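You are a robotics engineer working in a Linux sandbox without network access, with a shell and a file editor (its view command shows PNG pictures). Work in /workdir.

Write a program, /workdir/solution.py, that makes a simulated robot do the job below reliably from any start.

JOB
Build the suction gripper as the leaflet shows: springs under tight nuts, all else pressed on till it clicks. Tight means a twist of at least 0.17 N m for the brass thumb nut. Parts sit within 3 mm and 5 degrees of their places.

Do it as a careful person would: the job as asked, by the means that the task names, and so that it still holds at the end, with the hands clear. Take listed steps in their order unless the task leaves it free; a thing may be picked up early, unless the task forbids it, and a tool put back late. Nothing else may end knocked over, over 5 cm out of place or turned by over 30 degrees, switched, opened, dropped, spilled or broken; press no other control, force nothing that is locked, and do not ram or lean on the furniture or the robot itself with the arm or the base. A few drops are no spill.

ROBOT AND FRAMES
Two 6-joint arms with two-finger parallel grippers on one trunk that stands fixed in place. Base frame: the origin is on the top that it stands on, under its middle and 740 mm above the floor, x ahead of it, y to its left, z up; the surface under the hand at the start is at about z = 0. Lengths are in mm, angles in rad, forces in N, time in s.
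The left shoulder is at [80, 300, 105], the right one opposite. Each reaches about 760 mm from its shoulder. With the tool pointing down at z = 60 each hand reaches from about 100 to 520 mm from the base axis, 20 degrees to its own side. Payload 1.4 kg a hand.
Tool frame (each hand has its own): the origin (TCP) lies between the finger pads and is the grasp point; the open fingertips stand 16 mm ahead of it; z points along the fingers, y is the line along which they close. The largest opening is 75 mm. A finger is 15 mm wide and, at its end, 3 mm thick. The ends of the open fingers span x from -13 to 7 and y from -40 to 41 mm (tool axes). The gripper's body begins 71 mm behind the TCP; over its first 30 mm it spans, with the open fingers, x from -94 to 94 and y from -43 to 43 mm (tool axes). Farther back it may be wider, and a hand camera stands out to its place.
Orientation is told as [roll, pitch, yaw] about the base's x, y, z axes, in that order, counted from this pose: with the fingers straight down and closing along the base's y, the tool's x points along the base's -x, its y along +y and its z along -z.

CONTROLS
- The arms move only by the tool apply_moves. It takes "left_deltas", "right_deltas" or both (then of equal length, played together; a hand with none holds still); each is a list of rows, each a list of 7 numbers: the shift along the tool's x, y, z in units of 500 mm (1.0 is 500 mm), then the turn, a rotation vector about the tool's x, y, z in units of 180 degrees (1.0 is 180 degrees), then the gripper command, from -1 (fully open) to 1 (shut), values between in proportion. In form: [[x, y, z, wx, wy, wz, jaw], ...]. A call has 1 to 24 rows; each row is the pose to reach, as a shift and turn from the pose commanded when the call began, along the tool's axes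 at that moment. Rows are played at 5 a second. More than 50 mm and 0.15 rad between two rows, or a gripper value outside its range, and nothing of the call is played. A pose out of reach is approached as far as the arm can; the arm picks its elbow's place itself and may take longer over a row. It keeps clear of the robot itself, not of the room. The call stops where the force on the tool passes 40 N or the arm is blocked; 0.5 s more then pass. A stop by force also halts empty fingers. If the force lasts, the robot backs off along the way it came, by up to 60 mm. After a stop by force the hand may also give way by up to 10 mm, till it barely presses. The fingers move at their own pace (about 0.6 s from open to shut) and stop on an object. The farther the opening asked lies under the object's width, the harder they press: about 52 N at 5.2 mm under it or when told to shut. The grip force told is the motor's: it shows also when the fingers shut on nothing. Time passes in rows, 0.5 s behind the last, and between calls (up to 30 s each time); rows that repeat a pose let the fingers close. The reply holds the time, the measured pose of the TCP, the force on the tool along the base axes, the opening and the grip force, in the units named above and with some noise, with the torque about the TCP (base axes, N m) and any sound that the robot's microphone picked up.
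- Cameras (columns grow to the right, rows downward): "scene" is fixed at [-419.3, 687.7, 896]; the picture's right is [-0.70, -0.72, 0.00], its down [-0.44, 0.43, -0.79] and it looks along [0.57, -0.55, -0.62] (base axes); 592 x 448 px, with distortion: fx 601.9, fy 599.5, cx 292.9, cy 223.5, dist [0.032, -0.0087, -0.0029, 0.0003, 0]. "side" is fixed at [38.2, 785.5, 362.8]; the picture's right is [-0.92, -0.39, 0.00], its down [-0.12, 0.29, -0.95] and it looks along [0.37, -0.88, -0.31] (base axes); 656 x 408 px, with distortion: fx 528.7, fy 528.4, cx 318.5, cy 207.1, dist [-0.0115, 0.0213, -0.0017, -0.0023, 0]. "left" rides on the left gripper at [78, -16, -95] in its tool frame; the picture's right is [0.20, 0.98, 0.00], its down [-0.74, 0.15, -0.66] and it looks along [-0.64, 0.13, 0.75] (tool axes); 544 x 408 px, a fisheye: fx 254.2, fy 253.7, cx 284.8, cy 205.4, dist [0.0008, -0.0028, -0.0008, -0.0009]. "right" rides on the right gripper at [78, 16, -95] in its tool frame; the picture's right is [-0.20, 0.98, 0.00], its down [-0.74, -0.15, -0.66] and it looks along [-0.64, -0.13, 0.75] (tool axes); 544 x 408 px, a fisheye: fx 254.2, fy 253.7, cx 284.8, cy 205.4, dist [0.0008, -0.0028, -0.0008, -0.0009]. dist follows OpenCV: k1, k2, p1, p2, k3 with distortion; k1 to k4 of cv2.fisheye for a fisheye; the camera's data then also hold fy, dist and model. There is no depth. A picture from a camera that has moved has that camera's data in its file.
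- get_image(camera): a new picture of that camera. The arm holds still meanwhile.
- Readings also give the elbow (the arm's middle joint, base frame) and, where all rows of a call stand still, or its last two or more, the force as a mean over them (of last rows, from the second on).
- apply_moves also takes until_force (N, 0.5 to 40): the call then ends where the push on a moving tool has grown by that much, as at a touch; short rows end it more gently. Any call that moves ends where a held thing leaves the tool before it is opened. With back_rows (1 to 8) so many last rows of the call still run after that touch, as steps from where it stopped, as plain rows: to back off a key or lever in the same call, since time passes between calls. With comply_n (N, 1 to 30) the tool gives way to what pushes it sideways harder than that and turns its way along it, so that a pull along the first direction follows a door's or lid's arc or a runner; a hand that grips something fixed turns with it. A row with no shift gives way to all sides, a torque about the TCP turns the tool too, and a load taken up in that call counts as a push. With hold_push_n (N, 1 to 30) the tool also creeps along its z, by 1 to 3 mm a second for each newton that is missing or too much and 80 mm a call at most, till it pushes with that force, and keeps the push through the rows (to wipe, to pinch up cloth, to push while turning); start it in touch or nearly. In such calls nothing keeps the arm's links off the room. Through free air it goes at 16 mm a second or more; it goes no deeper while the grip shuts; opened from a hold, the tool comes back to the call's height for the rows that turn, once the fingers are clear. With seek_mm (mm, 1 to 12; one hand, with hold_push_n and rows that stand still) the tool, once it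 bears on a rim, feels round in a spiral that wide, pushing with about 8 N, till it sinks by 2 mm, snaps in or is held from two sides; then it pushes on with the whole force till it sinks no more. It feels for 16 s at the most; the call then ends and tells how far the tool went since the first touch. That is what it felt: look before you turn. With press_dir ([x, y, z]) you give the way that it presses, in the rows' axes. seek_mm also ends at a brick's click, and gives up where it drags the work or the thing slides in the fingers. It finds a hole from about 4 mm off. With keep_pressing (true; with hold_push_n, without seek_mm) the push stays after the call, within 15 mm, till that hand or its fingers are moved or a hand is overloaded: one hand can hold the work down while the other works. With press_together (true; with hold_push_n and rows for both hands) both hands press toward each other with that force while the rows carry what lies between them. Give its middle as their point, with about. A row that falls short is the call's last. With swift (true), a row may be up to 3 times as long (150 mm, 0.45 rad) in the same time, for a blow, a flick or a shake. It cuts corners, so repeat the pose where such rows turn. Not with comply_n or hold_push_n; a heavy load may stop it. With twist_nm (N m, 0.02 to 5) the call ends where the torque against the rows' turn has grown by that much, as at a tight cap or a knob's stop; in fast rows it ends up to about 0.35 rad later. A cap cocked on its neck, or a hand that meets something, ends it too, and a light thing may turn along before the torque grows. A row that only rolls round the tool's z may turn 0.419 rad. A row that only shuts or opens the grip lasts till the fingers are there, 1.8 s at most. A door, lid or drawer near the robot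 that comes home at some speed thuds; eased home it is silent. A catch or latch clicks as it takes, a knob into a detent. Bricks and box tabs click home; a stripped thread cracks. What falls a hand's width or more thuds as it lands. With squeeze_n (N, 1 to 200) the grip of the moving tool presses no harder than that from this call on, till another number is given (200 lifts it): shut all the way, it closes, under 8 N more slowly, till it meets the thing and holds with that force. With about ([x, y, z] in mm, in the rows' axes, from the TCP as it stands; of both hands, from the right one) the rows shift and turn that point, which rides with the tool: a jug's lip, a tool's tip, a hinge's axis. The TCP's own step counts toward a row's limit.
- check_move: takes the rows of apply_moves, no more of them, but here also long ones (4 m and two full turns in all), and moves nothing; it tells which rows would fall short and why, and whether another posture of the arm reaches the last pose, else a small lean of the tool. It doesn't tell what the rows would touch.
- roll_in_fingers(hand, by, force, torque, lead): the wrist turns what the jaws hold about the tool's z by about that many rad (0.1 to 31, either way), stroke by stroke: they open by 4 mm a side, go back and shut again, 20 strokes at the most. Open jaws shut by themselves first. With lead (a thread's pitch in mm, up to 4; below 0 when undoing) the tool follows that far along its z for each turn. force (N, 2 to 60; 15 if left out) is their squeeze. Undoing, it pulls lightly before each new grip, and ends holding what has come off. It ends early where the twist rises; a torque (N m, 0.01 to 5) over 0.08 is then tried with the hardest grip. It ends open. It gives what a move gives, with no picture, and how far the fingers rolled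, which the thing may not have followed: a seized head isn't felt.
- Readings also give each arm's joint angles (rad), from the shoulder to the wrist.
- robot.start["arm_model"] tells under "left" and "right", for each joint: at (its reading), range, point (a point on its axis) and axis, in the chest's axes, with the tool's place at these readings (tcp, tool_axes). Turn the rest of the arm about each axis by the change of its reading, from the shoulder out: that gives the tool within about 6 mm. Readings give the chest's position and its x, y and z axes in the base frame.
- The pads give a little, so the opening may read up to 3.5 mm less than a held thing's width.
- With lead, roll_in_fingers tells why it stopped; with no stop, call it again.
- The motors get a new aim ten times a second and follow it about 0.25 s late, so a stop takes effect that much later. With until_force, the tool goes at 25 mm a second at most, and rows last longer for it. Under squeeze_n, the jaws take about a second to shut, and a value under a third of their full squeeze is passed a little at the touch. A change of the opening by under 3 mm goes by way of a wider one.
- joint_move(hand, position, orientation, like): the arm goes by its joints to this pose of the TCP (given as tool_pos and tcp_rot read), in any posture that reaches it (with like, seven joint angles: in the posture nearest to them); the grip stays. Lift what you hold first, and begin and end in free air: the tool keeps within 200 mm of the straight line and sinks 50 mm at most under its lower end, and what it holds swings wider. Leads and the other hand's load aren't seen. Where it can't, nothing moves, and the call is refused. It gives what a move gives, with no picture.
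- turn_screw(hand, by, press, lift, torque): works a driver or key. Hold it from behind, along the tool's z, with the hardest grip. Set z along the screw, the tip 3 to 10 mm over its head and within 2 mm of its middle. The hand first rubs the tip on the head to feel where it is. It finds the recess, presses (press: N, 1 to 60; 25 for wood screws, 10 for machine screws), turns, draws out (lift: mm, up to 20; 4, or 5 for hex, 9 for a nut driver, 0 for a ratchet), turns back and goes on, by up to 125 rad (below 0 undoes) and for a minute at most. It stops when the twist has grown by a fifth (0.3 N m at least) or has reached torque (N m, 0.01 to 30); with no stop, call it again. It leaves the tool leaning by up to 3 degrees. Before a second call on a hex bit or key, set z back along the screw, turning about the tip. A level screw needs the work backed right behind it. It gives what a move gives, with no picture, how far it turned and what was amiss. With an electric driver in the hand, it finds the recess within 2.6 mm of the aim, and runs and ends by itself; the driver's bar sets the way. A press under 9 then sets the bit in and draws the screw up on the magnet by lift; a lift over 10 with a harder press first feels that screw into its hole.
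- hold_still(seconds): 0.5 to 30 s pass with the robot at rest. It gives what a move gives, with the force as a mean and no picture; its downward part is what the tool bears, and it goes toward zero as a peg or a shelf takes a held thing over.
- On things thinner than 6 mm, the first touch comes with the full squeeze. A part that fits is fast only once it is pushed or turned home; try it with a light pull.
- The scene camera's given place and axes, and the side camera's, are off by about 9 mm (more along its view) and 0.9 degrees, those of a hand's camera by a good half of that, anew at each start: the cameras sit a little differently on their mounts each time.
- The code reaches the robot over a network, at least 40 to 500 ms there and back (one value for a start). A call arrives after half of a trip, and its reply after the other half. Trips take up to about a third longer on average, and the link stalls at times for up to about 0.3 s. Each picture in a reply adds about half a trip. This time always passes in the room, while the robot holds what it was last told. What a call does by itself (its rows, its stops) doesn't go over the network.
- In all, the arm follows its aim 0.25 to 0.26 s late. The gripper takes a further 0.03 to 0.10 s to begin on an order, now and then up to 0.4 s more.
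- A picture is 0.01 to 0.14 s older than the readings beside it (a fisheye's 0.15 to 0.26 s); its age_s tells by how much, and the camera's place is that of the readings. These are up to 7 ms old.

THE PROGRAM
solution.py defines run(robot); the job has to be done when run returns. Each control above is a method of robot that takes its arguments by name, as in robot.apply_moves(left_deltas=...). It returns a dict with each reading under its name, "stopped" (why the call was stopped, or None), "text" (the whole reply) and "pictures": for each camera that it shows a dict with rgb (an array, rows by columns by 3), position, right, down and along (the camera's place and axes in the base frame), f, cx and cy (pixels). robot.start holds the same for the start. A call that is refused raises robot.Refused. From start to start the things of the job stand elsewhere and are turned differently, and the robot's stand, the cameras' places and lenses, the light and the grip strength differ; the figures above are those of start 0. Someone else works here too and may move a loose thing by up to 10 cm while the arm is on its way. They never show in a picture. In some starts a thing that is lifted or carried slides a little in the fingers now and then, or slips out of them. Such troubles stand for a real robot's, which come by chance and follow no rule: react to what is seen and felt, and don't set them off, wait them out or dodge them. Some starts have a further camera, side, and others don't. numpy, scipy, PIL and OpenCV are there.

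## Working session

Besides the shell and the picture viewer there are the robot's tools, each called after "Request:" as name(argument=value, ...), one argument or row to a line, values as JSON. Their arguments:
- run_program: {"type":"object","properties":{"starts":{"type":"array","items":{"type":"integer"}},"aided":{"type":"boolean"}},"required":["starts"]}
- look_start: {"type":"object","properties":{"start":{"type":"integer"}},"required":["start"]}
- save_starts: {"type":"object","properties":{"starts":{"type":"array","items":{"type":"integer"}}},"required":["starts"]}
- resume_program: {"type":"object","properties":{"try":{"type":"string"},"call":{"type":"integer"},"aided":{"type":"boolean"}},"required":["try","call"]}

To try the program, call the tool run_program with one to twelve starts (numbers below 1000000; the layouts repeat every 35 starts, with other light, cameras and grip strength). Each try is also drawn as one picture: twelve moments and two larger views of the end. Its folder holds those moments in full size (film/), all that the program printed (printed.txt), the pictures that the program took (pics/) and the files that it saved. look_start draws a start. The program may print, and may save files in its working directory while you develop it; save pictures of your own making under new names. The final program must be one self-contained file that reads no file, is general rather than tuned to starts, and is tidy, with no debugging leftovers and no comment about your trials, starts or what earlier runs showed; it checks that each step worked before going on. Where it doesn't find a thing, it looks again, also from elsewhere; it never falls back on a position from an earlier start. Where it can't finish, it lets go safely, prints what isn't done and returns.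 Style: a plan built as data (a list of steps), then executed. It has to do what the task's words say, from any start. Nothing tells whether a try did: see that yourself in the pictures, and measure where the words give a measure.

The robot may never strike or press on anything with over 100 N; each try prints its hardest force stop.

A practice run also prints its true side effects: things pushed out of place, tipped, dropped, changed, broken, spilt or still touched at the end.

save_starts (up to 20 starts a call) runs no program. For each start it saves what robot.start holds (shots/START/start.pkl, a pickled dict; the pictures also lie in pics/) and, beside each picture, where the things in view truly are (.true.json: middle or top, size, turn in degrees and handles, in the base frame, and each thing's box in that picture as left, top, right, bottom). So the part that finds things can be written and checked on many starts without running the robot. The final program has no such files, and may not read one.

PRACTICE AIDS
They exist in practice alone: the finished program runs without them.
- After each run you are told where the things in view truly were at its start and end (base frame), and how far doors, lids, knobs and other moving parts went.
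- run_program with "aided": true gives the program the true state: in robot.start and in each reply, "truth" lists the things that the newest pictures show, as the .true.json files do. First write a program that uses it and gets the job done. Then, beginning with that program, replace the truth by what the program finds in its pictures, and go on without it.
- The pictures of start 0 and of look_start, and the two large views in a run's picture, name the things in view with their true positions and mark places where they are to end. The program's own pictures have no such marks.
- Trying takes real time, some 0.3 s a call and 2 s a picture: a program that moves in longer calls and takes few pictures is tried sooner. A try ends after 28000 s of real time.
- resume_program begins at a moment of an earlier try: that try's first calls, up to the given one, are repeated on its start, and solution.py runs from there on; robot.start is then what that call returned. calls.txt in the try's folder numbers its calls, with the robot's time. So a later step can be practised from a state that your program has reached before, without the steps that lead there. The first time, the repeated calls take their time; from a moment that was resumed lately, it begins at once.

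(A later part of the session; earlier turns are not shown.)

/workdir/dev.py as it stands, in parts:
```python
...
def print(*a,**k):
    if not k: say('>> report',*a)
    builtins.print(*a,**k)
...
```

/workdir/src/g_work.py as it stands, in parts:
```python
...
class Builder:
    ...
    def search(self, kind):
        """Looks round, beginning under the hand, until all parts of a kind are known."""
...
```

Request:
run_program(
  starts=[12,13,14,15,16,17],
  aided=true,
)

```text
start 12: the program ran to its end; ended at 2786 s after 1453 calls; force stops 0; side effects: none; picture: runs/028_start12/film.png
truly, at the start (base frame, mm): spring middle [176.0, 87.0, 13.0], turned -80.0 degrees; spring middle [340.0, 360.0, 13.0], turned -115.0 degrees; spring middle [430.0, 266.0, 13.0], turned -70.0 degrees; spring middle [282.0, 82.0, 13.0], turned 96.0 degrees; vacuum ejector middle [462.0, 134.0, 16.0], turned -169.0 degrees; silencer middle [366.0, 232.0, 13.0], turned 130.0 degrees; box probe middle [446.0, -2.0, 26.0], turned 1.0 degrees; blanking cap middle [451.0, -117.0, 9.0], turned 172.0 degrees; blanking cap middle [205.0, -386.0, 9.0], turned -36.0 degrees; brass thumb nut middle [191.0, -124.0, 8.0], turned -171.0 degrees; suction cup middle [565.0, -347.0, 19.0], turned -8.0 degrees; brass thumb nut middle [506.0, -95.0, 8.0], turned -80.0 degrees; suction cup middle [364.0, -256.0, 19.0], turned 74.0 degrees; brass thumb nut middle [142.0, 129.0, 8.0], turned -53.0 degrees; suction cup middle [483.0, -165.0, 19.0], turned -82.0 degrees; brass thumb nut middle [512.0, 207.0, 8.0], turned 92.0 degrees
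truly, at the end (base frame, mm): spring middle [295.0, -135.0, 63.0], turned -106.0 degrees; spring middle [385.0, 36.0, 63.0], turned -167.0 degrees; spring middle [295.0, 35.0, 63.0], turned -119.0 degrees; spring middle [385.0, -135.0, 63.0], turned 26.0 degrees; vacuum ejector middle [340.0, -26.0, 66.0], turned 90.0 degrees; silencer middle [340.0, -26.0, 87.0], turned 93.0 degrees; box probe middle [340.0, -88.0, 76.0], turned -20.0 degrees; blanking cap middle [290.0, -50.0, 59.0], turned -135.0 degrees; blanking cap middle [390.0, -50.0, 59.0], turned 56.0 degrees; brass thumb nut middle [295.0, -135.0, 84.0], turned 154.0 degrees; suction cup middle [385.0, -135.0, 113.0], turned 24.0 degrees; brass thumb nut middle [385.0, -135.0, 84.0], turned -81.0 degrees; suction cup middle [569.0, -230.0, 21.0], turned -97.0 degrees; brass thumb nut middle [385.0, 35.0, 84.0], turned 85.0 degrees; suction cup middle [295.0, 35.0, 113.0], turned -44.0 degrees; brass thumb nut middle [295.0, 35.0, 84.0], turned 36.0 degrees
Trying again, as the blanking cap has come off.
Trying again, as injected drop.
Trying again, as the fingers closed to 22.8 mm on the box probe.
Trying again, as injected drop.
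Trying again, as injected drop.
Trying again, as injected drop.
Trying again, as injected drop.
Giving up, as no suction cup was found.
Not done: the suction cup at (-45, -85) on the plate.

start 13: the program ran to its end; ended at 2259 s after 1000 calls; force stops 1, the hardest at 40 N; side effects: none; picture: runs/028_start13/film.png
truly, at the start (base frame, mm): spring middle [418.0, -76.0, 13.0], turned -54.0 degrees; spring middle [325.0, 244.0, 13.0], turned -139.0 degrees; spring middle [133.0, 76.0, 13.0], turned -47.0 degrees; spring middle [197.0, 212.0, 13.0], turned 112.0 degrees; vacuum ejector middle [419.0, 7.0, 16.0], turned 169.0 degrees; silencer middle [477.0, 171.0, 13.0], turned 143.0 degrees; box probe middle [343.0, 129.0, 26.0], turned -180.0 degrees; blanking cap middle [396.0, -144.0, 9.0], turned 52.0 degrees; blanking cap middle [124.0, -215.0, 9.0], turned 52.0 degrees; brass thumb nut middle [449.0, 312.0, 8.0], turned -60.0 degrees; suction cup middle [354.0, -447.0, 19.0], turned -5.0 degrees; brass thumb nut middle [256.0, 155.0, 8.0], turned 101.0 degrees; suction cup middle [350.0, -214.0, 19.0], turned 114.0 degrees; brass thumb nut middle [429.0, 138.0, 8.0], turned -100.0 degrees; suction cup middle [467.0, -174.0, 19.0], turned 103.0 degrees; brass thumb nut middle [311.0, 315.0, 8.0], turned -126.0 degrees
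truly, at the end (base frame, mm): spring middle [246.0, -135.0, 63.0], turned -24.0 degrees; spring middle [335.0, 36.0, 63.0], turned -168.0 degrees; spring middle [335.0, -135.0, 63.0], turned 54.0 degrees; spring middle [245.0, 35.0, 63.0], turned 54.0 degrees; vacuum ejector middle [290.0, -26.0, 66.0], turned 90.0 degrees; silencer middle [290.0, -26.0, 87.0], turned 94.0 degrees; box probe middle [290.0, -88.0, 76.0], turned 152.0 degrees; blanking cap middle [240.0, -50.0, 59.0], turned 151.0 degrees; blanking cap middle [340.0, -50.0, 59.0], turned 177.0 degrees; brass thumb nut middle [245.0, 35.0, 84.0], turned -132.0 degrees; suction cup middle [245.0, 35.0, 113.0], turned 84.0 degrees; brass thumb nut middle [335.0, -135.0, 84.0], turned 21.0 degrees; suction cup middle [245.0, -135.0, 113.0], turned -96.0 degrees; brass thumb nut middle [245.0, -135.0, 84.0], turned -155.0 degrees; suction cup middle [335.0, 35.0, 113.0], turned 137.0 degrees; brass thumb nut middle [335.0, 35.0, 84.0], turned 167.0 degrees
Trying again, as the blanking cap has come off.
Trying again, as the left arm was stopped: a pose was out of reach.
Trying again, as injected drop.
Trying again, as the left arm was stopped: stopped in row 3 (left hand): the force on the tool passed its limit at 40 N (the readings are from after the stop); the commanded pose is now the measured one.
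Trying again, as injected drop.
Trying again, as injected drop.
Trying again, as the left arm was stopped: stopped in row 5 (left hand): the held thing left the tool; the commanded pose is now the measured one.
Trying again, as injected drop.
Trying again, as injected drop.
Trying again, as the suction cup does not show between the fingers.
The gripper is built.

start 14: the program ran to its end; ended at 2808 s after 1237 calls; force stops 0; side effects: none; picture: runs/028_start14/film.png
truly, at the start (base frame, mm): spring middle [360.0, 153.0, 13.0], turned -136.0 degrees; spring middle [416.0, 248.0, 13.0], turned 131.0 degrees; spring middle [395.0, 458.0, 13.0], turned 32.0 degrees; spring middle [265.0, 163.0, 13.0], turned 114.0 degrees; vacuum ejector middle [212.0, 128.0, 16.0], turned -144.0 degrees; silencer middle [434.0, 128.0, 13.0], turned -115.0 degrees; box probe middle [308.0, -479.0, 26.0], turned -34.0 degrees; blanking cap middle [504.0, -400.0, 9.0], turned 138.0 degrees; blanking cap middle [495.0, -239.0, 9.0], turned -150.0 degrees; brass thumb nut middle [179.0, -126.0, 8.0], turned 50.0 degrees; suction cup middle [479.0, -101.0, 19.0], turned -37.0 degrees; brass thumb nut middle [188.0, 222.0, 8.0], turned 112.0 degrees; suction cup middle [310.0, -171.0, 19.0], turned 117.0 degrees; brass thumb nut middle [201.0, 286.0, 8.0], turned -147.0 degrees; suction cup middle [257.0, -313.0, 19.0], turned -8.0 degrees; brass thumb nut middle [464.0, 320.0, 8.0], turned -140.0 degrees
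truly, at the end (base frame, mm): spring middle [245.0, -85.0, 63.0], turned 180.0 degrees; spring middle [335.0, 85.0, 63.0], turned 102.0 degrees; spring middle [245.0, 85.0, 63.0], turned -47.0 degrees; spring middle [335.0, -84.0, 63.0], turned 92.0 degrees; vacuum ejector middle [290.0, 24.0, 66.0], turned -90.0 degrees; silencer middle [290.0, 24.0, 87.0], turned -141.0 degrees; box probe middle [290.0, -38.0, 76.0], turned 51.0 degrees; blanking cap middle [340.0, 0.0, 59.0], turned -162.0 degrees; blanking cap middle [240.0, 0.0, 59.0], turned -14.0 degrees; brass thumb nut middle [245.0, -85.0, 84.0], turned -9.0 degrees; suction cup middle [245.0, 85.0, 113.0], turned -116.0 degrees; brass thumb nut middle [335.0, 85.0, 84.0], turned 53.0 degrees; suction cup middle [335.0, 85.0, 113.0], turned 20.0 degrees; brass thumb nut middle [245.0, 85.0, 84.0], turned 116.0 degrees; suction cup middle [336.0, -84.0, 113.0], turned 33.0 degrees; brass thumb nut middle [335.0, -85.0, 84.0], turned 145.0 degrees
Trying again, as injected drop.
Trying again, as injected drop.
Trying again, as injected drop.
Trying again, as injected drop.
Trying again, as injected drop.
Trying again, as injected drop.
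Trying again, as injected drop.
Trying again, as injected drop.
The gripper is built.

start 15: the program ran to its end; ended at 1530 s after 728 calls; force stops 0; side effects: none; picture: runs/028_start15/film.png
truly, at the start (base frame, mm): spring middle [458.0, -263.0, 13.0], turned 77.0 degrees; spring middle [375.0, 40.0, 13.0], turned -104.0 degrees; spring middle [228.0, 25.0, 13.0], turned 42.0 degrees; spring middle [212.0, 179.0, 13.0], turned 33.0 degrees; vacuum ejector middle [270.0, 161.0, 16.0], turned -32.0 degrees; silencer middle [86.0, 109.0, 13.0], turned 23.0 degrees; box probe middle [394.0, -201.0, 26.0], turned -47.0 degrees; blanking cap middle [289.0, -580.0, 9.0], turned -144.0 degrees; blanking cap middle [439.0, -186.0, 9.0], turned 167.0 degrees; brass thumb nut middle [354.0, 206.0, 8.0], turned -62.0 degrees; suction cup middle [431.0, -30.0, 19.0], turned -65.0 degrees; brass thumb nut middle [423.0, 140.0, 8.0], turned 56.0 degrees; suction cup middle [359.0, -308.0, 19.0], turned 114.0 degrees; brass thumb nut middle [275.0, 302.0, 8.0], turned -61.0 degrees; suction cup middle [492.0, -127.0, 19.0], turned 43.0 degrees; brass thumb nut middle [343.0, 118.0, 8.0], turned -167.0 degrees
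truly, at the end (base frame, mm): spring middle [458.0, -263.0, 13.0], turned 77.0 degrees; spring middle [375.0, 40.0, 13.0], turned -104.0 degrees; spring middle [228.0, 25.0, 13.0], turned 42.0 degrees; spring middle [212.0, 179.0, 13.0], turned 33.0 degrees; vacuum ejector middle [290.0, -76.0, 66.0], turned 90.0 degrees; silencer middle [290.0, -76.0, 87.0], turned -42.0 degrees; box probe middle [256.0, -176.0, 61.0], turned -162.0 degrees; blanking cap middle [240.0, -100.0, 59.0], turned -44.0 degrees; blanking cap middle [340.0, -100.0, 59.0], turned 174.0 degrees; brass thumb nut middle [354.0, 206.0, 8.0], turned -62.0 degrees; suction cup middle [431.0, -30.0, 19.0], turned -65.0 degrees; brass thumb nut middle [423.0, 140.0, 8.0], turned 56.0 degrees; suction cup middle [359.0, -308.0, 19.0], turned 114.0 degrees; brass thumb nut middle [269.0, 309.0, 8.0], turned -60.0 degrees; suction cup middle [492.0, -127.0, 19.0], turned 43.0 degrees; brass thumb nut middle [343.0, 118.0, 8.0], turned -167.0 degrees
Trying again, as the blanking cap has come off.
Trying again, as injected drop.
Trying again, as the fingers closed to 54.1 mm on the vacuum ejector.
Trying again, as the fingers closed to 53.7 mm on the vacuum ejector.
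Trying again, as the fingers closed to 53.7 mm on the vacuum ejector.
Trying again, as the vacuum ejector is no longer where it was.
Trying again, as the vacuum ejector does not show between the fingers.
Trying again, as the vacuum ejector is no longer where it was.
Trying again, as the fingers closed to 53.9 mm on the vacuum ejector.
Trying again, as the vacuum ejector does not show between the fingers.
Trying again, as the box probe has come off.
Trying again, as the box probe has come off.
Trying again, as the fingers closed to 22.2 mm on the box probe.
Trying again, as the fingers closed to 24.6 mm on the box probe.
Trying again, as the fingers closed to 24.6 mm on the box probe.
Trying again, as the fingers closed to 24.5 mm on the box probe.
Trying again, as the fingers closed to 24.8 mm on the box probe.
Trying again, as the fingers closed to 24.4 mm on the box probe.
Trying again, as the fingers closed to 24.7 mm on the box probe.
Trying again, as the fingers closed to 24.5 mm on the box probe.
Trying again, as the fingers closed to 25.7 mm on the box probe.
Trying again, as the fingers closed to 26.8 mm on the box probe.
Giving up, as the box probe at (0, -38) on the plate would not go on.
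Not done: the box probe at (0, -38) on the plate.
Not done: the spring at (45, -85) on the plate.
Not done: the spring at (-45, -85) on the plate.
Not done: the spring at (45, 85) on the plate.
Not done: the spring at (-45, 85) on the plate.
Not done: the brass thumb nut at (45, -85) on the plate.
Not done: the brass thumb nut at (-45, -85) on the plate.
Not done: the brass thumb nut at (45, 85) on the plate.
Not done: the brass thumb nut at (-45, 85) on the plate.
Not done: the suction cup at (-45, 85) on the plate.
Not done: the suction cup at (45, 85) on the plate.
Not done: the suction cup at (45, -85) on the plate.
Not done: the suction cup at (-45, -85) on the plate.

start 16: the program ran to its end; ended at 2366 s after 1045 calls; force stops 0; side effects: none; picture: runs/028_start16/film.png
truly, at the start (base frame, mm): spring middle [387.0, 211.0, 13.0], turned 8.0 degrees; spring middle [371.0, 333.0, 13.0], turned -179.0 degrees; spring middle [185.0, 188.0, 13.0], turned -98.0 degrees; spring middle [496.0, 118.0, 13.0], turned -158.0 degrees; vacuum ejector middle [462.0, 41.0, 16.0], turned 115.0 degrees; silencer middle [526.0, 68.0, 13.0], turned -92.0 degrees; box probe middle [333.0, -446.0, 26.0], turned 35.0 degrees; blanking cap middle [408.0, -227.0, 9.0], turned 113.0 degrees; blanking cap middle [414.0, -126.0, 9.0], turned 169.0 degrees; brass thumb nut middle [263.0, 353.0, 8.0], turned 156.0 degrees; suction cup middle [336.0, 189.0, 19.0], turned 26.0 degrees; brass thumb nut middle [254.0, 288.0, 8.0], turned 118.0 degrees; suction cup middle [513.0, -349.0, 19.0], turned 26.0 degrees; brass thumb nut middle [413.0, 272.0, 8.0], turned -27.0 degrees; suction cup middle [432.0, -333.0, 19.0], turned 165.0 degrees; brass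 thumb nut middle [436.0, 340.0, 8.0], turned -110.0 degrees
truly, at the end (base frame, mm): spring middle [386.0, 135.0, 63.0], turned -4.0 degrees; spring middle [295.0, -35.0, 63.0], turned 121.0 degrees; spring middle [386.0, -35.0, 63.0], turned -168.0 degrees; spring middle [295.0, 135.0, 63.0], turned -164.0 degrees; vacuum ejector middle [340.0, 74.0, 66.0], turned 90.0 degrees; silencer middle [340.0, 74.0, 87.0], turned -162.0 degrees; box probe middle [340.0, 12.0, 76.0], turned 104.0 degrees; blanking cap middle [390.0, 50.0, 59.0], turned 148.0 degrees; blanking cap middle [290.0, 50.0, 59.0], turned -160.0 degrees; brass thumb nut middle [385.0, 135.0, 84.0], turned 96.0 degrees; suction cup middle [296.0, 134.0, 113.0], turned -91.0 degrees; brass thumb nut middle [295.0, 135.0, 84.0], turned 55.0 degrees; suction cup middle [295.0, -35.0, 113.0], turned -29.0 degrees; brass thumb nut middle [295.0, -35.0, 84.0], turned -93.0 degrees; suction cup middle [385.0, 135.0, 113.0], turned -138.0 degrees; brass thumb nut middle [385.0, -35.0, 84.0], turned -171.0 degrees
Trying again, as injected drop.
Trying again, as injected drop.
Trying again, as injected drop.
Trying again, as the right arm was stopped: stopped in row 11 (right hand): the held thing left the tool; the commanded pose is now the measured one.
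Trying again, as the left arm was stopped: stopped in row 5 (left hand): the held thing left the tool; the commanded pose is now the measured one.
Trying again, as injected drop.
Trying again, as the left arm was stopped: stopped in row 13 (left hand): the held thing left the tool; the commanded pose is now the measured one.
Trying again, as injected drop.
Trying again, as injected drop.
Trying again, as the suction cup is no longer where it was.
The gripper is built.

start 17: the program ran to its end; ended at 2698 s after 1128 calls; force stops 0; side effects: none; picture: runs/028_start17/film.png
truly, at the start (base frame, mm): spring middle [251.0, 64.0, 13.0], turned 44.0 degrees; spring middle [433.0, -30.0, 13.0], turned 142.0 degrees; spring middle [302.0, 84.0, 13.0], turned 38.0 degrees; spring middle [233.0, 17.0, 13.0], turned -145.0 degrees; vacuum ejector middle [447.0, 21.0, 16.0], turned 26.0 degrees; silencer middle [138.0, 187.0, 13.0], turned -117.0 degrees; box probe middle [383.0, -246.0, 26.0], turned -144.0 degrees; blanking cap middle [495.0, -537.0, 9.0], turned -44.0 degrees; blanking cap middle [224.0, -461.0, 9.0], turned -28.0 degrees; brass thumb nut middle [473.0, -149.0, 8.0], turned 26.0 degrees; suction cup middle [498.0, -39.0, 19.0], turned 86.0 degrees; brass thumb nut middle [430.0, 169.0, 8.0], turned -63.0 degrees; suction cup middle [542.0, -335.0, 19.0], turned 65.0 degrees; brass thumb nut middle [339.0, 34.0, 8.0], turned -107.0 degrees; suction cup middle [466.0, -385.0, 19.0], turned 18.0 degrees; brass thumb nut middle [487.0, 187.0, 8.0], turned -111.0 degrees
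truly, at the end (base frame, mm): spring middle [295.0, -185.0, 63.0], turned 18.0 degrees; spring middle [295.0, -15.0, 63.0], turned -169.0 degrees; spring middle [385.0, -15.0, 63.0], turned 155.0 degrees; spring middle [384.0, -185.0, 63.0], turned 167.0 degrees; vacuum ejector middle [340.0, -76.0, 66.0], turned 90.0 degrees; silencer middle [340.0, -76.0, 87.0], turned -135.0 degrees; box probe middle [340.0, -138.0, 76.0], turned -54.0 degrees; blanking cap middle [390.0, -100.0, 59.0], turned 17.0 degrees; blanking cap middle [290.0, -100.0, 59.0], turned 77.0 degrees; brass thumb nut middle [385.0, -185.0, 84.0], turned -30.0 degrees; suction cup middle [385.0, -185.0, 113.0], turned 28.0 degrees; brass thumb nut middle [385.0, -15.0, 84.0], turned -106.0 degrees; suction cup middle [295.0, -185.0, 113.0], turned 99.0 degrees; brass thumb nut middle [295.0, -185.0, 84.0], turned 176.0 degrees; suction cup middle [295.0, -15.0, 113.0], turned 80.0 degrees; brass thumb nut middle [295.0, -15.0, 84.0], turned -164.0 degrees
Trying again, as the blanking cap is no longer where it was.
Trying again, as injected drop.
Trying again, as the spring is not down on its stud.
Trying again, as the right arm was stopped: stopped in row 12 (right hand): the held thing left the tool; the commanded pose is now the measured one.
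Trying again, as injected drop.
Trying again, as injected drop.
Trying again, as injected drop.
Trying again, as the left arm was stopped: stopped in row 9 (left hand): the held thing left the tool; the commanded pose is now the measured one.
Trying again, as the fingers closed to 40.0 mm on the suction cup.
Trying again, as there is less room round the suction cup than it seemed.
Trying again, as the fingers closed to 39.7 mm on the suction cup.
Trying again, as the fingers closed to 0.0 mm on the suction cup.
The gripper is built.
```

```bash
cd /workdir; for s in 12 13; do grep -B24 -m1 ">> press_home" runs/028_start$s/out.txt | tail -11 | sed 's/  */ /g' | cut -c1-190; grep -m1 "^seen" runs/028_start$s/out.txt; echo; done; grep -B13 ">> press_home" runs/028_start15/out.txt | tail -27 | sed 's/  */ /g' | cut -c1-190
```

```text
 set_op5 r 141.5 p [ 444.9 -120. 21.3] lag [ 8 25 -21 15 0 0] F [-2.6 -1.3 -0.1] M [0.03, -0.01, 0.01] gap 17.1 32.5 
look 30 pick 1 [ 0.05 -0.01 -0.28]
 follow4 r 143.3 p [ 444.8 -120. 51.1] lag [ 1 -33 -22 19 -2 0] F [-0.1 0.3 -1.3] M [0.03, -0.07, 0.03] gap 17.1 32.5 
>> put_on blanking cap at (-50, 0) on the plate 116s cpu 10
>> INJECT 7 17
 before regain r 146.1 p [281.3 -52.4 150.7] lag [-393 345 -160 -218 10 4] F [1.1 0.8 1.1] M [-0.04, -0.03, 0.01] gap 0.0 0.0 ['heard: thud']
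 regain r 147.0 p [282.5 -51.8 149.2] lag [ 1 0 -5 7 -2 1] F [-0.1 -1.2 0.5] M [0.0, 0.04, 0.0] gap 0.0 0.0 
 releas1 r 147.8 p [282.6 -51.9 149.2] lag [0 0 0 0 0 0] F [ 0. -0.5 -0.2] M [0.05, 0.02, -0.01] gap 0.0 0.0 
 set_op2 r 149.1 p [282.6 -51.9 149.2] lag [0 0 0 0 0 0] F [-0.1 0.3 -0.2] M [0.01, 0.01, -0.02] gap 15.0 0.1 
 follow2 r 150.1 p [282.6 -51.9 149.2] lag [0 0 0 0 0 0] F [-0.1 0.4 0.3] M [0.01, -0.01, 0.01] gap 15.0 0.0 
>> press_home 119s cpu 10
seen blanking cap False true-est [99.95 -0.02  0.  ] tilt 0 yaw 56.0

 set_op5 r 122.2 p [ 392.4 -144.9 20.4] lag [ 0 -31 -21 -15 -1 -2] F [ 1.2 -0.3 -0.3] M [0.02, 0.01, -0.02] gap 17.0 32.1 
look 26 pick 1 [-0.31 0.03 0.55]
 follow4 r 124.3 p [ 393.7 -143.8 50.5] lag [ 2 -32 -19 24 -1 1] F [-0.1 0. -0.6] M [0.02, -0.06, -0.02] gap 17.0 31.6 
>> put_on blanking cap at (-50, 0) on the plate 103s cpu 10
>> INJECT 8 18
 before regain r 127.5 p [234.3 -50. 147.9] lag [-492 247 -21 -261 9 32] F [0.6 1.6 0.8] M [-0.04, -0.04, -0.01] gap 4.1 0.0 ['heard: thud']
 regain r 128.5 p [234.9 -49.9 147.8] lag [-1 -2 2 -2 -2 -1] F [ 0.3 -0.6 0.3] M [0.0, 0.01, 0.0] gap 0.1 28.6 
 releas1 r 129.4 p [234.9 -49.8 147.8] lag [0 0 0 0 0 0] F [ 0.3 -0.1 -0.5] M [0.01, 0.0, 0.01] gap 0.1 29.3 
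 set_op2 r 130.8 p [234.9 -49.7 147.8] lag [1 0 0 0 0 1] F [-0.5 0.2 0.1] M [-0.01, -0.01, 0.01] gap 15.0 0.1 
 follow2 r 132.0 p [234.9 -49.7 147.8] lag [0 0 0 0 0 0] F [-0.2 0. 0.4] M [0.0, 0.01, 0.0] gap 15.0 0.0 
>> press_home 107s cpu 10
seen blanking cap False true-est [ 148.74 -133.44  -50.  ] tilt 90 yaw 28.0

 follow5 r 906.8 p [ 385.5 -202.8 35.5] lag [ 4 23 13 -20 -1 8] F [ 0.1 -0.6 0.6] M [-0.02, 0.02, 0.04] gap 38.3 0.1 
 set_op5 r 909.4 p [ 385.9 -202.9 35.1] lag [ 4 24 11 -17 2 9] F [-0.4 -1. 3.8] M [0.04, 0.03, -0.01] gap 16.9 34.0 
look 146 pick 2 [0.06 0.03 0.34]
 follow5 r 911.5 p [ 385. -202.6 63.3] lag [ 2 -33 -21 19 -2 3] F [ 0.1 -0.4 -1.3] M [-0.04, 0.0, 0.0] gap 16.9 33.9 
>> put_on box probe at (0, -38) on the plate 573s cpu 44
>> INJECT 8 14
 before regain r 914.8 p [ 280.4 -137.7 111.2] lag [-341 228 -140 -115 10 -14] F [1.4 1. 0.2] M [-0.05, -0.01, 0.02] gap 0.2 14.9 
 regain r 915.8 p [ 282.6 -136.9 109.6] lag [ 1 0 -6 11 -1 1] F [-1.1 -0.2 -0.9] M [0.02, -0.01, 0.0] gap 0.2 15.5 
 releas1 r 916.7 p [ 282.8 -137. 109.6] lag [1 0 0 0 0 1] F [-0.3 0.2 -0.5] M [0.02, -0.03, -0.02] gap 0.2 15.6 
 set_op2 r 918.0 p [ 282.9 -137.1 109.6] lag [ 1 0 0 0 0 -1] F [-0.3 -0.2 0.8] M [-0.02, -0.01, 0.01] gap 15.0 0.0 
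 follow4 r 919.6 p [ 283. -137.5 144. ] lag [ -4 20 -25 24 1 -12] F [-2. -0.3 -1.8] M [0.03, -0.07, -0.04] gap 15.0 0.2 
>> press_home 576s cpu 44
--
look 158 approach 6 [-0.08 -0.43 -0.12]
 follow2 r 970.4 p [ 318.7 -163.1 124. ] lag [ 6 -27 14 -20 -4 14] F [1.7 0.8 1.3] M [-0.01, 0.02, 0.02] gap 38.2 0.1 
look 159 approach 6 [-0.13 0.07 0.25]
 follow5 r 972.5 p [ 318.5 -162.6 84.7] lag [ 6 19 14 -19 -15 14] F [ 0.6 -1.2 0.7] M [-0.06, 0.01, 0.02] gap 38.2 0.2 
 set_op5 r 975.1 p [ 318.7 -162.2 83.3] lag [ 5 15 13 -15 -15 13] F [ 0.5 -0.8 3.6] M [-0.03, -0.01, 0.03] gap 16.7 33.7 
look 160 pick 4 [-0.04 -0.16 0.09]
 follow5 r 977.2 p [ 318.9 -163.2 111.2] lag [ 4 -28 -23 20 -2 1] F [-0.5 0.7 -2.3] M [0.0, -0.05, 0.01] gap 16.7 33.8 
>> put_on box probe at (0, -38) on the plate 622s cpu 47
 before regain r 982.1 p [ 284.5 -139.7 107.2] lag [ 9 -25 18 -21 20 15] F [-0.1 -0.2 -0.5] M [-0.02, 0.0, -0.01] gap 0.0 12.8 stopped in row 16 (right hand): the held thing left the tool; t
 regain r 983.0 p [ 284.5 -139.7 107.2] lag [0 0 0 0 0 0] F [ 0.7 -0.4 -0.6] M [-0.02, -0.02, 0.03] gap 0.0 12.4 
 releas1 r 984.0 p [ 284.5 -139.7 107.1] lag [0 0 0 0 0 0] F [ 0.7 0.4 -0.1] M [-0.01, 0.03, -0.03] gap 0.0 12.8 
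 set_op2 r 985.3 p [ 284.4 -139.6 107.1] lag [1 0 0 0 1 0] F [-0.4 -0.6 0. ] M [0.04, 0.02, -0.02] gap 15.0 0.0 
 follow4 r 986.9 p [ 284.6 -139.5 144.4] lag [ -4 23 -26 26 1 -11] F [-2.2 -1.1 -1.1] M [0.0, -0.01, -0.07] gap 15.0 0.1 
>> press_home 626s cpu 47
```

```bash
cd /workdir; cat > st4.py <<'E'
import sys,glob,re
for d in sorted(glob.glob(f'runs/{sys.argv[1]}*')):
    out=[]; cur=[]
    for l in open(d+'/out.txt'):
        if l.startswith('>> report'): cur.append('!'+('drop' if 'left the tool' in l or 'injected' in l else ' '.join(l[27:].split()[1:7])))
        if l.startswith('>> study'): cur.append('s')
        if l.startswith('found'):
            m=re.search(r'\[(.*?)\] axis \[(.*?)\] (\w+) true-est \[(.*?)\] tilt (\d+)',l)
            if m:
                e=sum(float(x)**2 for x in m[4].split())**.5; a=float(m[2].split()[2])
                cur.append('(%s%s/%s%s)'%('P' if float(m[1].split()[2])>50 else '',0 if a>.7 else 180 if a<-.7 else 90,m[5] if e<30 else '?',' e%.0f'%e if 3<e<30 else ''))
        if l.startswith('>> set_down'): cur.append('v')
        if l.startswith('DONE') or l.startswith('END'):
            if any(c[0]=='!' for c in cur) and len(cur)>1: out.append(l.split(' at ')[0].split()[-1][:4]+': '+' '.join(c for c in cur if 'at (' not in c))
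            cur=[]
    print(d[5:]); [print('  ',o[:600]) for o in out]
E
python3 st4.py 028; grep -B9 -A2 -m1 "passed its limit" runs/028_start13/out.txt | sed 's/  */ /g' | cut -c1-170
```

```text
028_start12
   cap: !blanking cap has come off. s s (90/90) v s (90/90) v s (0/0)
   prob: !drop s s (0/0) !fingers closed to 22.8 mm on s (0/0)
   spri: !drop s s (0/0)
   nut: !drop s s (180/180) v s (90/90) v s (0/0)
   cup: !drop s s (90/90) v s (0/0)
   cup: !drop s
   75: s !cup was found.
028_start13
   cap: !blanking cap has come off. s s (90/90) v s (0/0)
   spri: !drop s s (90/90) !left arm was stopped: stopped in v s (90/90) v s (0/0)
   nut: !drop s s (0/0)
   nut: !drop s s (0/0)
   nut: !drop s (0/0) !drop s s (0/0)
   cup: !drop s s (90/90) !suction cup does not show between s (90/90) v s (0/0)
028_start14
   cap: !drop s s (180/180) v s (90/90) v s (0/0)
   ejec: !drop s s (0/0)
   spri: !drop s s (0/0)
   spri: !drop s s (0/0)
   nut: !drop s s (0/0)
   cup: s s (90/90) v s (0/0) !drop s s (P90/90) v s (0/0)
   cup: !drop s s (0/?)
   cup: !drop s s (180/?) v s (90/?) v s (0/?)
028_start15
   cap: !blanking cap has come off. s s (0/0)
   ejec: !drop s s (90/160 e12) !fingers closed to 54.1 mm on s (90/160 e7) !fingers closed to 53.7 mm on s (90/160 e7) !fingers closed to 53.7 mm on s (90/160 e7) !vacuum ejector is no longer where s (90/160 e7) !vacuum ejector does not show between s (90/160 e7) !vacuum ejector is no longer where s (90/160 e8) !fingers closed to 53.9 mm on s (90/160 e7) !vacuum ejector does not show between s (90/160 e7) v s (90/90 e5) v s (0/0 e4)
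   74: !box probe has come off. s (P0/0) !box probe has come off. s s (P90/96) !fingers closed to 22.2 mm on s (P90/96) !fingers closed to 24.6 mm on s (P90/96) !fingers closed to 24.6 mm on s (P90/96) !fingers closed to 24.5 mm on s (P90/96) !fingers closed to 24.8 mm on s (P90/96) !fingers closed to 24.4 mm on s (P90/96) !fingers closed to 24.7 mm on s (P90/96) !fingers closed to 24.5 mm on s (P90/96) !fingers closed to 25.7 mm on s (P90/96) !fingers closed to 26.8 mm on
028_start16
   ejec: !drop s s (90/90) v s (90/90) v s (0/0)
   sile: !drop s s (0/0)
   prob: !drop s s (0/0) !drop s s (0/0)
   nut: !drop s (0/0) !drop s s (0/0)
   nut: !drop s (0/0) s (0/0)
   cup: !drop s s (0/0)
   cup: !drop s s (180/180 e3) v s (90/90 e5) v s (0/0)
   cup: !suction cup is no longer where s (0/?)
028_start17
   cap: !blanking cap is no longer where !drop s (0/0) s (0/0)
   spri: !spring is not down on its s s (90/90) v s (0/180)
   nut: !drop s s (0/0)
   nut: !drop s s (0/0)
   nut: !drop s s (0/0)
   cup: !drop s s (90/90) v s (90/90) v !drop s (90/90) !fingers closed to 40.0 mm on s (90/90) !is less room round the suction !fingers closed to 39.7 mm on s (90/90) v s (90/90) !fingers closed to 0.0 mm on s (90/90) v s (0/0)
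found spring [186. 37. 8.] axis [0.35 0.93 0. ] True true-est [ 0.49 0.61 -0.2 ] tilt 90 yaw -20.0
>> fetch spring at (45, -85) on the plate 379s cpu 24
carry left spring [181.09 24.56 8.2 ] cost 10.4 lean 0.70 34 [279.32 437.37 1.56] False
>> pick 379s cpu 24
 follow22 l 603.3 p [183.4 44.8 73. ] lag [ -2 14 14 -27 4 -3] F [0.7 1.1 0.4] M [0.01, 0.05, -0.05] gap 33.5 0.1 
look 84 approach 2 [ 0.6 1.3 -0.74]
 follow3 l 605.1 p [184.4 46.4 33.6] lag [ -1 16 10 -26 -18 -17] F [-0.9 0.1 1. ] M [0.08, 0.01, 0.03] gap 33.5 0.1 
 follow2 l 606.3 p [185.2 45. 34.1] lag [ 0 -2 -18 -21 -17 -13] F [-0.2 1. -0.8] M [0.02, -0.02, 0.02] gap 33.5 0.1 
look 85 approach 1 [-0.07 -0.64 -0.55]
 before regain l 608.2 p [182.8 47.2 17.9] lag [ -3 24 22 -58 23 21] F [-1.2 2.1 3.9] M [0.03, -0.07, 0.01] gap 33.3 0.1 stopped in row 3 (left hand): the force on the to
 regain l 609.1 p [182.5 47.2 17.7] lag [-1 0 0 -1 0 1] F [-0.5 2. 1.7] M [0.04, -0.05, 0.05] gap 33.3 0.1 ['stops so far: 1, the hardest at 40 N']
>> report Trying again, as the left arm was stopped: stopped in row 3 (left hand): the force on the tool passed its limit at 40 N (the readings are from after the stop); 
```

```bash
cd /workdir && wc -l src/*.py && cat src/a_head.py src/b_things.py
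```

```text
   84 src/a_head.py
  164 src/b_things.py
  409 src/c_vis.py
  164 src/d_arm.py
  261 src/e_bench.py
  260 src/f_plan.py
  488 src/g_work.py
 1830 total
"""Builds the suction gripper of the leaflet with two soft arms and their hand cameras.

The arms are calibrated against their own fingers and the gripper plate, the loose parts are
mapped, and the leaflet's steps are worked off from a list. Lengths are in mm, angles in rad.
A pose is a pair (position, rotation matrix).
"""
from collections import Counter
from contextlib import suppress
from copy import copy, deepcopy
from dataclasses import dataclass
from functools import cache
from itertools import product

import cv2
import numpy as np
from scipy.spatial.transform import Rotation

cv2.setNumThreads(1)
norm = np.linalg.norm
UP = np.array([0.0, 0.0, 1.0])


class Trouble(Exception):
    """A step did not go as it should."""


class Stopped(Trouble):
    """A move ended early."""


# ---------------------------------------------------------------- geometry

def rx(a):
    c, s = np.cos(a), np.sin(a)
    return np.array([[1, 0, 0], [0, c, -s], [0, s, c]])


def ry(a):
    c, s = np.cos(a), np.sin(a)
    return np.array([[c, 0, s], [0, 1, 0], [-s, 0, c]])


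def rz(a):
    c, s = np.cos(a), np.sin(a)
    return np.array([[c, -s, 0], [s, c, 0], [0, 0, 1]])


def turn(vector):
    return cv2.Rodrigues(np.array(vector, float))[0]


def turn_of(matrix):
    return Rotation.from_matrix(matrix).as_rotvec()


def wrap(angle, period=2 * np.pi):
    return (angle + period / 2) % period - period / 2


def chain(a, b):
    return a[0] + a[1] @ b[0], a[1] @ b[1]


def invert(pose):
    return -pose[1].T @ pose[0], pose[1].T


def raised(pose, height):
    return pose[0] + height * UP, pose[1]


def lathe(*rings):
    """Corner points of a convex solid of revolution, from (radius, height) pairs."""
    angles = np.linspace(0, 2 * np.pi, 32, endpoint=False)
    return np.array([(r * np.cos(a), r * np.sin(a), z) for r, z in rings for a in angles])


def block(length, width, bottom, top, bevel=0.0):
    """Corner points of a box."""
    half = np.array([length, width, top - bottom]) / 2 - bevel
    corners = [signs * (half + bevel * axis) for signs in product((-1, 1), repeat=3) for axis in np.eye(3)]
    return np.unique(corners, axis=0) + (0, 0, (bottom + top) / 2)


# ---------------------------------------------------------------- the kit

@dataclass(frozen=True, eq=False)
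class Kind:
    """A sort of thing. Its origin is the middle of its underside."""
    name: str
    colour: str
    solids: list          # convex pieces
    radius: float
    height: float
    width: float = 0.0    # across the fingers
    pinch: float = 0.0    # height at which the fingertips hold it
    falls: tuple = ()     # attitudes other than upright in which it can rest
    marks: tuple = ()     # what tells its ends apart: colour, height, and whether it faces up or down
    coloured: float = 99  # height up to which its outline has its colour
    squeeze: float = 35   # N


UPRIGHT, LYING, UPSIDE_DOWN = np.eye(3), ry(np.pi / 2), ry(np.pi)
SOCKET = ("hole", 0, -1)

KEY = Kind("key", "blue", [block(32, 10, 5.5, 7)], 17, 7)
PEG = Kind("peg", "yellow", [lathe((6, 0), (6, 8.5), (5.5, 9))], 6, 9)
PORT = Kind("port", "yellow", [lathe((4, 0), (4, 6.8), (2.8, 8))], 4, 8)
TIP = Kind("stud tip", "yellow", [lathe((3, 0), (3, 7), (2, 8))], 4, 8)

CAP = Kind("blanking cap", "red", [lathe((8.5, 0), (9, 1), (9, 17), (7.8, 18))], 9, 18, 18, 5,
           (LYING, UPSIDE_DOWN), (SOCKET,))
EJECTOR = Kind("vacuum ejector", "blue", [block(50, 24, 0, 24, 1)], 28, 32, 24, 7,
               (rx(np.pi / 2), LYING), (("yellow", 30, 1),))
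SILENCER = Kind("silencer", "yellow", [lathe((8.3, 0), (9, 1), (9, 25), (8, 26))], 9, 26, 18, 7,
                (LYING, UPSIDE_DOWN), (SOCKET,), squeeze=21)
PROBE = Kind("box probe", "yellow", [lathe((11, 0), (12, 1), (12, 13)), lathe((9, 12), (9, 48.5), (5.5, 52))],
             12, 52, 18, 18, (ry(1.64),), coloured=42)
SPRING = Kind("spring", "dark", [lathe((8.2, 0), (8.2, 2)), lathe((7.2, 1), (7.2, 25)), lathe((8.2, 24), (8.2, 26))],
              8.5, 26, 16, 7, (LYING,), squeeze=28)
NUT = Kind("brass thumb nut", "yellow", [lathe((8, 0), (8, 5)), lathe((11.5, 2.8), (12.4, 3.8), (12.4, 15), (11.5, 16))],
           12.5, 16, 25, 4, (LYING, UPSIDE_DOWN), (SOCKET, ("hole", 16, 1)))
CUP = Kind("suction cup", "green", [lathe((9.5, 0), (9.5, 14)), lathe((9, 8.5), (16.8, 13.5), (16.8, 25), (11, 29)),
                                    lathe((11, 28), (18.3, 37.4))], 18, 38, 36, 12, (LYING, UPSIDE_DOWN))
KIT = {CAP: 2, EJECTOR: 1, SILENCER: 1, PROBE: 1, SPRING: 4, NUT: 4, CUP: 4}

PLATE_HALF = np.array([68.0, 108.0])
PLATE_TOP = 50.0
STUD_TOP = 102.0
EJECTOR_TOP = PLATE_TOP + 24
SPRING_TOP = PLATE_TOP + SPRING.height
THREAD_LENGTH, THREAD_PITCH, TIGHT = 7.5, 1.25, 0.17
STUDS = ((45, 85), (45, -85), (-45, 85), (-45, -85))
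PORTS = ((50, 0), (-50, 0))
KEY_AT, PEG_AT = (0, 24), (0, -38)
FITTINGS = ([(KEY, (*KEY_AT, PLATE_TOP)), (PEG, (*PEG_AT, PLATE_TOP))]
            + [(PORT, (*at, PLATE_TOP)) for at in PORTS]
            + [(TIP, (*at, STUD_TOP - TIP.height)) for at in STUDS])


# ---------------------------------------------------------------- the arm's build

DOWN = np.diag([-1.0, 1.0, -1.0])
JOINT_MIN = np.array([-2.583, -1.536, 0.38, -1.536, 0.035, -2.059])
JOINT_MAX = np.array([3.019, 2.059, 3.054, 1.536, 3.107, 2.059])
UPPER_ARM, FOREARM, FOREARM_BEND = 264.07, np.hypot(245, 60), np.arctan2(60, 245)
WRIST, HAND, TCP_OFFSET = 74.0, 166.27, 44.0
FULL_GAP, EMPTY_GAP, FINGER_END = 75.0, 9.5, 16.0
# Sections through a finger: z, front x, back x, and y of the inner, outer front and outer back edge.
FINGER = np.array([(16, 5.9, -6.1, 0.0, 2.8, 2.0), (-10.5, 5.8, -29.3, 0.75, 7.5, 4.0),
                   (-45, 6.0, -61.3, 3.2, 21.6, 6.0), (-62, 6.0, -77.0, 4.4, 24.0, 22.0)])


def shoulder(side):
    """The point of the first joint's axis at shoulder height; side is 1 (left) or -1 (right)."""
    return np.array([60.0, 300.0 * side, 105.0])


def forward(q, side):
    R = rz(-side * q[0])
    p = shoulder(side) + 20 * R[:, 0]
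    R = R @ ry(q[1])
    p = p + UPPER_ARM * R[:, 2]
    R = R @ ry(q[2] - np.pi / 2)
    p = p + R @ (245, 0, 60)
    R = R @ ry(q[3] - np.pi / 2)
    p = p - WRIST * R[:, 2]
    R = R @ rx(side * (q[4] - np.pi / 2)) @ rz(side * q[5])
    return p + R @ (-TCP_OFFSET, 0, -HAND), R @ DOWN


def inverse(pose, side):
    """Joint angles of a pose. One that is too far away gives a stretched elbow, out of its range."""
    p, R = pose
    w = p - TCP_OFFSET * R[:, 0] - HAND * R[:, 2] - shoulder(side)
    azimuth = np.arctan2(w[1], w[0])
    M = rz(-azimuth) @ R @ DOWN
    pitch, roll, spin = np.arctan2(M[0, 2], M[2, 2]), -np.arcsin(M[1, 2]), np.arctan2(M[1, 0], M[1, 1])
    r = np.hypot(w[0], w[1]) - 20 + WRIST * np.sin(pitch)
    z = w[2] + WRIST * np.cos(pitch)
    bend = np.arccos(min(1, max(-1, (r * r + z * z - UPPER_ARM ** 2 - FOREARM ** 2) / (2 * UPPER_ARM * FOREARM))))
    upper = np.arctan2(r, z) - np.arctan2(FOREARM * np.sin(bend), UPPER_ARM + FOREARM * np.cos(bend))
    elbow = bend + FOREARM_BEND
    return np.array([-side * azimuth, upper, elbow, pitch - upper - elbow + np.pi,
                     side * roll + np.pi / 2, side * spin])


def joint_room(q):
    """How far the joint nearest to an end of its range is from it."""
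    return min((q - JOINT_MIN).min(), (JOINT_MAX - q).min())


def finger_solids(gap, side):
    rings = [np.array([(front, inner, z), (front, outer, z), (back, rear, z), (back, inner, z)])
             for z, front, back, inner, outer, rear in FINGER]
    return [(np.vstack(pair) + (0, gap / 2, 0)) * (1, side, 1) for pair in zip(rings, rings[1:])]


@cache
def hand_points(gap, side):
    """Points all over the fingers, the gripper's body and the camera, in the tool's frame."""
    points = []
    for z in np.r_[16:-30:-6, -32:-63:-10]:
        front, back, inner, outer, rear = (np.interp(-z, -FINGER[:, 0], column) for column in FINGER.T[1:])
        for share in np.linspace(0, 1, int((front - back) / 12) + 2):
            points += [(front + share * (back - front), way * (gap / 2 + y), z)
                       for way in (1, -1) for y in (inner, outer + share * (rear - outer))]
    points += product(np.linspace(-94, 6, 8), np.linspace(-48, 48, 7), (-68,))
    points += product((-94, -44, 6), (-48, 0, 48), (-110, -160))
    points += product((62, 78, 94), np.array([-16, 0, 16]) - 16 * side, (-78, -112))
    return np.array(points, float)


def body_room(q, side, gap):
    """How far the hand is from its own arm's base and upper arm."""
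    p, R = forward(q, side)
    points = (hand_points(gap, side) @ R.T + p - shoulder(side)) @ rz(-side * q[0])
    base = np.hypot(np.hypot(points[:, 0], points[:, 1]), np.maximum(points[:, 2], 0)) - 72
    points = (points - (20, 0, 0)) @ ry(q[1])
    link = np.hypot(np.hypot(points[:, 0], points[:, 1]), np.minimum(points[:, 2], 0)) - 60
    return min(base.min(), link.min())


def attitude(yaw, lean):
    """The tool pointing down, or by lean towards the direction yaw, with its fingers closing level."""
    return rz(yaw) @ ry(-lean) @ DOWN


def resting(kind, place, R):
    """The pose of a part that has an attitude, its middle over a place, and its lowest point at that height."""
    middle = R[:, 2] * kind.height / 2
    return place - (*middle[:2], (np.vstack(kind.solids) @ R[2]).min()), R


def heading(side, p):
    return np.arctan2(*(p[:2] - shoulder(side)[:2])[::-1])


def distance(side, p):
    return norm(p[:2] - shoulder(side)[:2])


def slope(function, x, step=1e-4):
    """Value and Jacobian of a function."""
    value = function(x)
    return value, np.array([(function(x + step * e) - value) / step for e in np.eye(len(x))]).T
```

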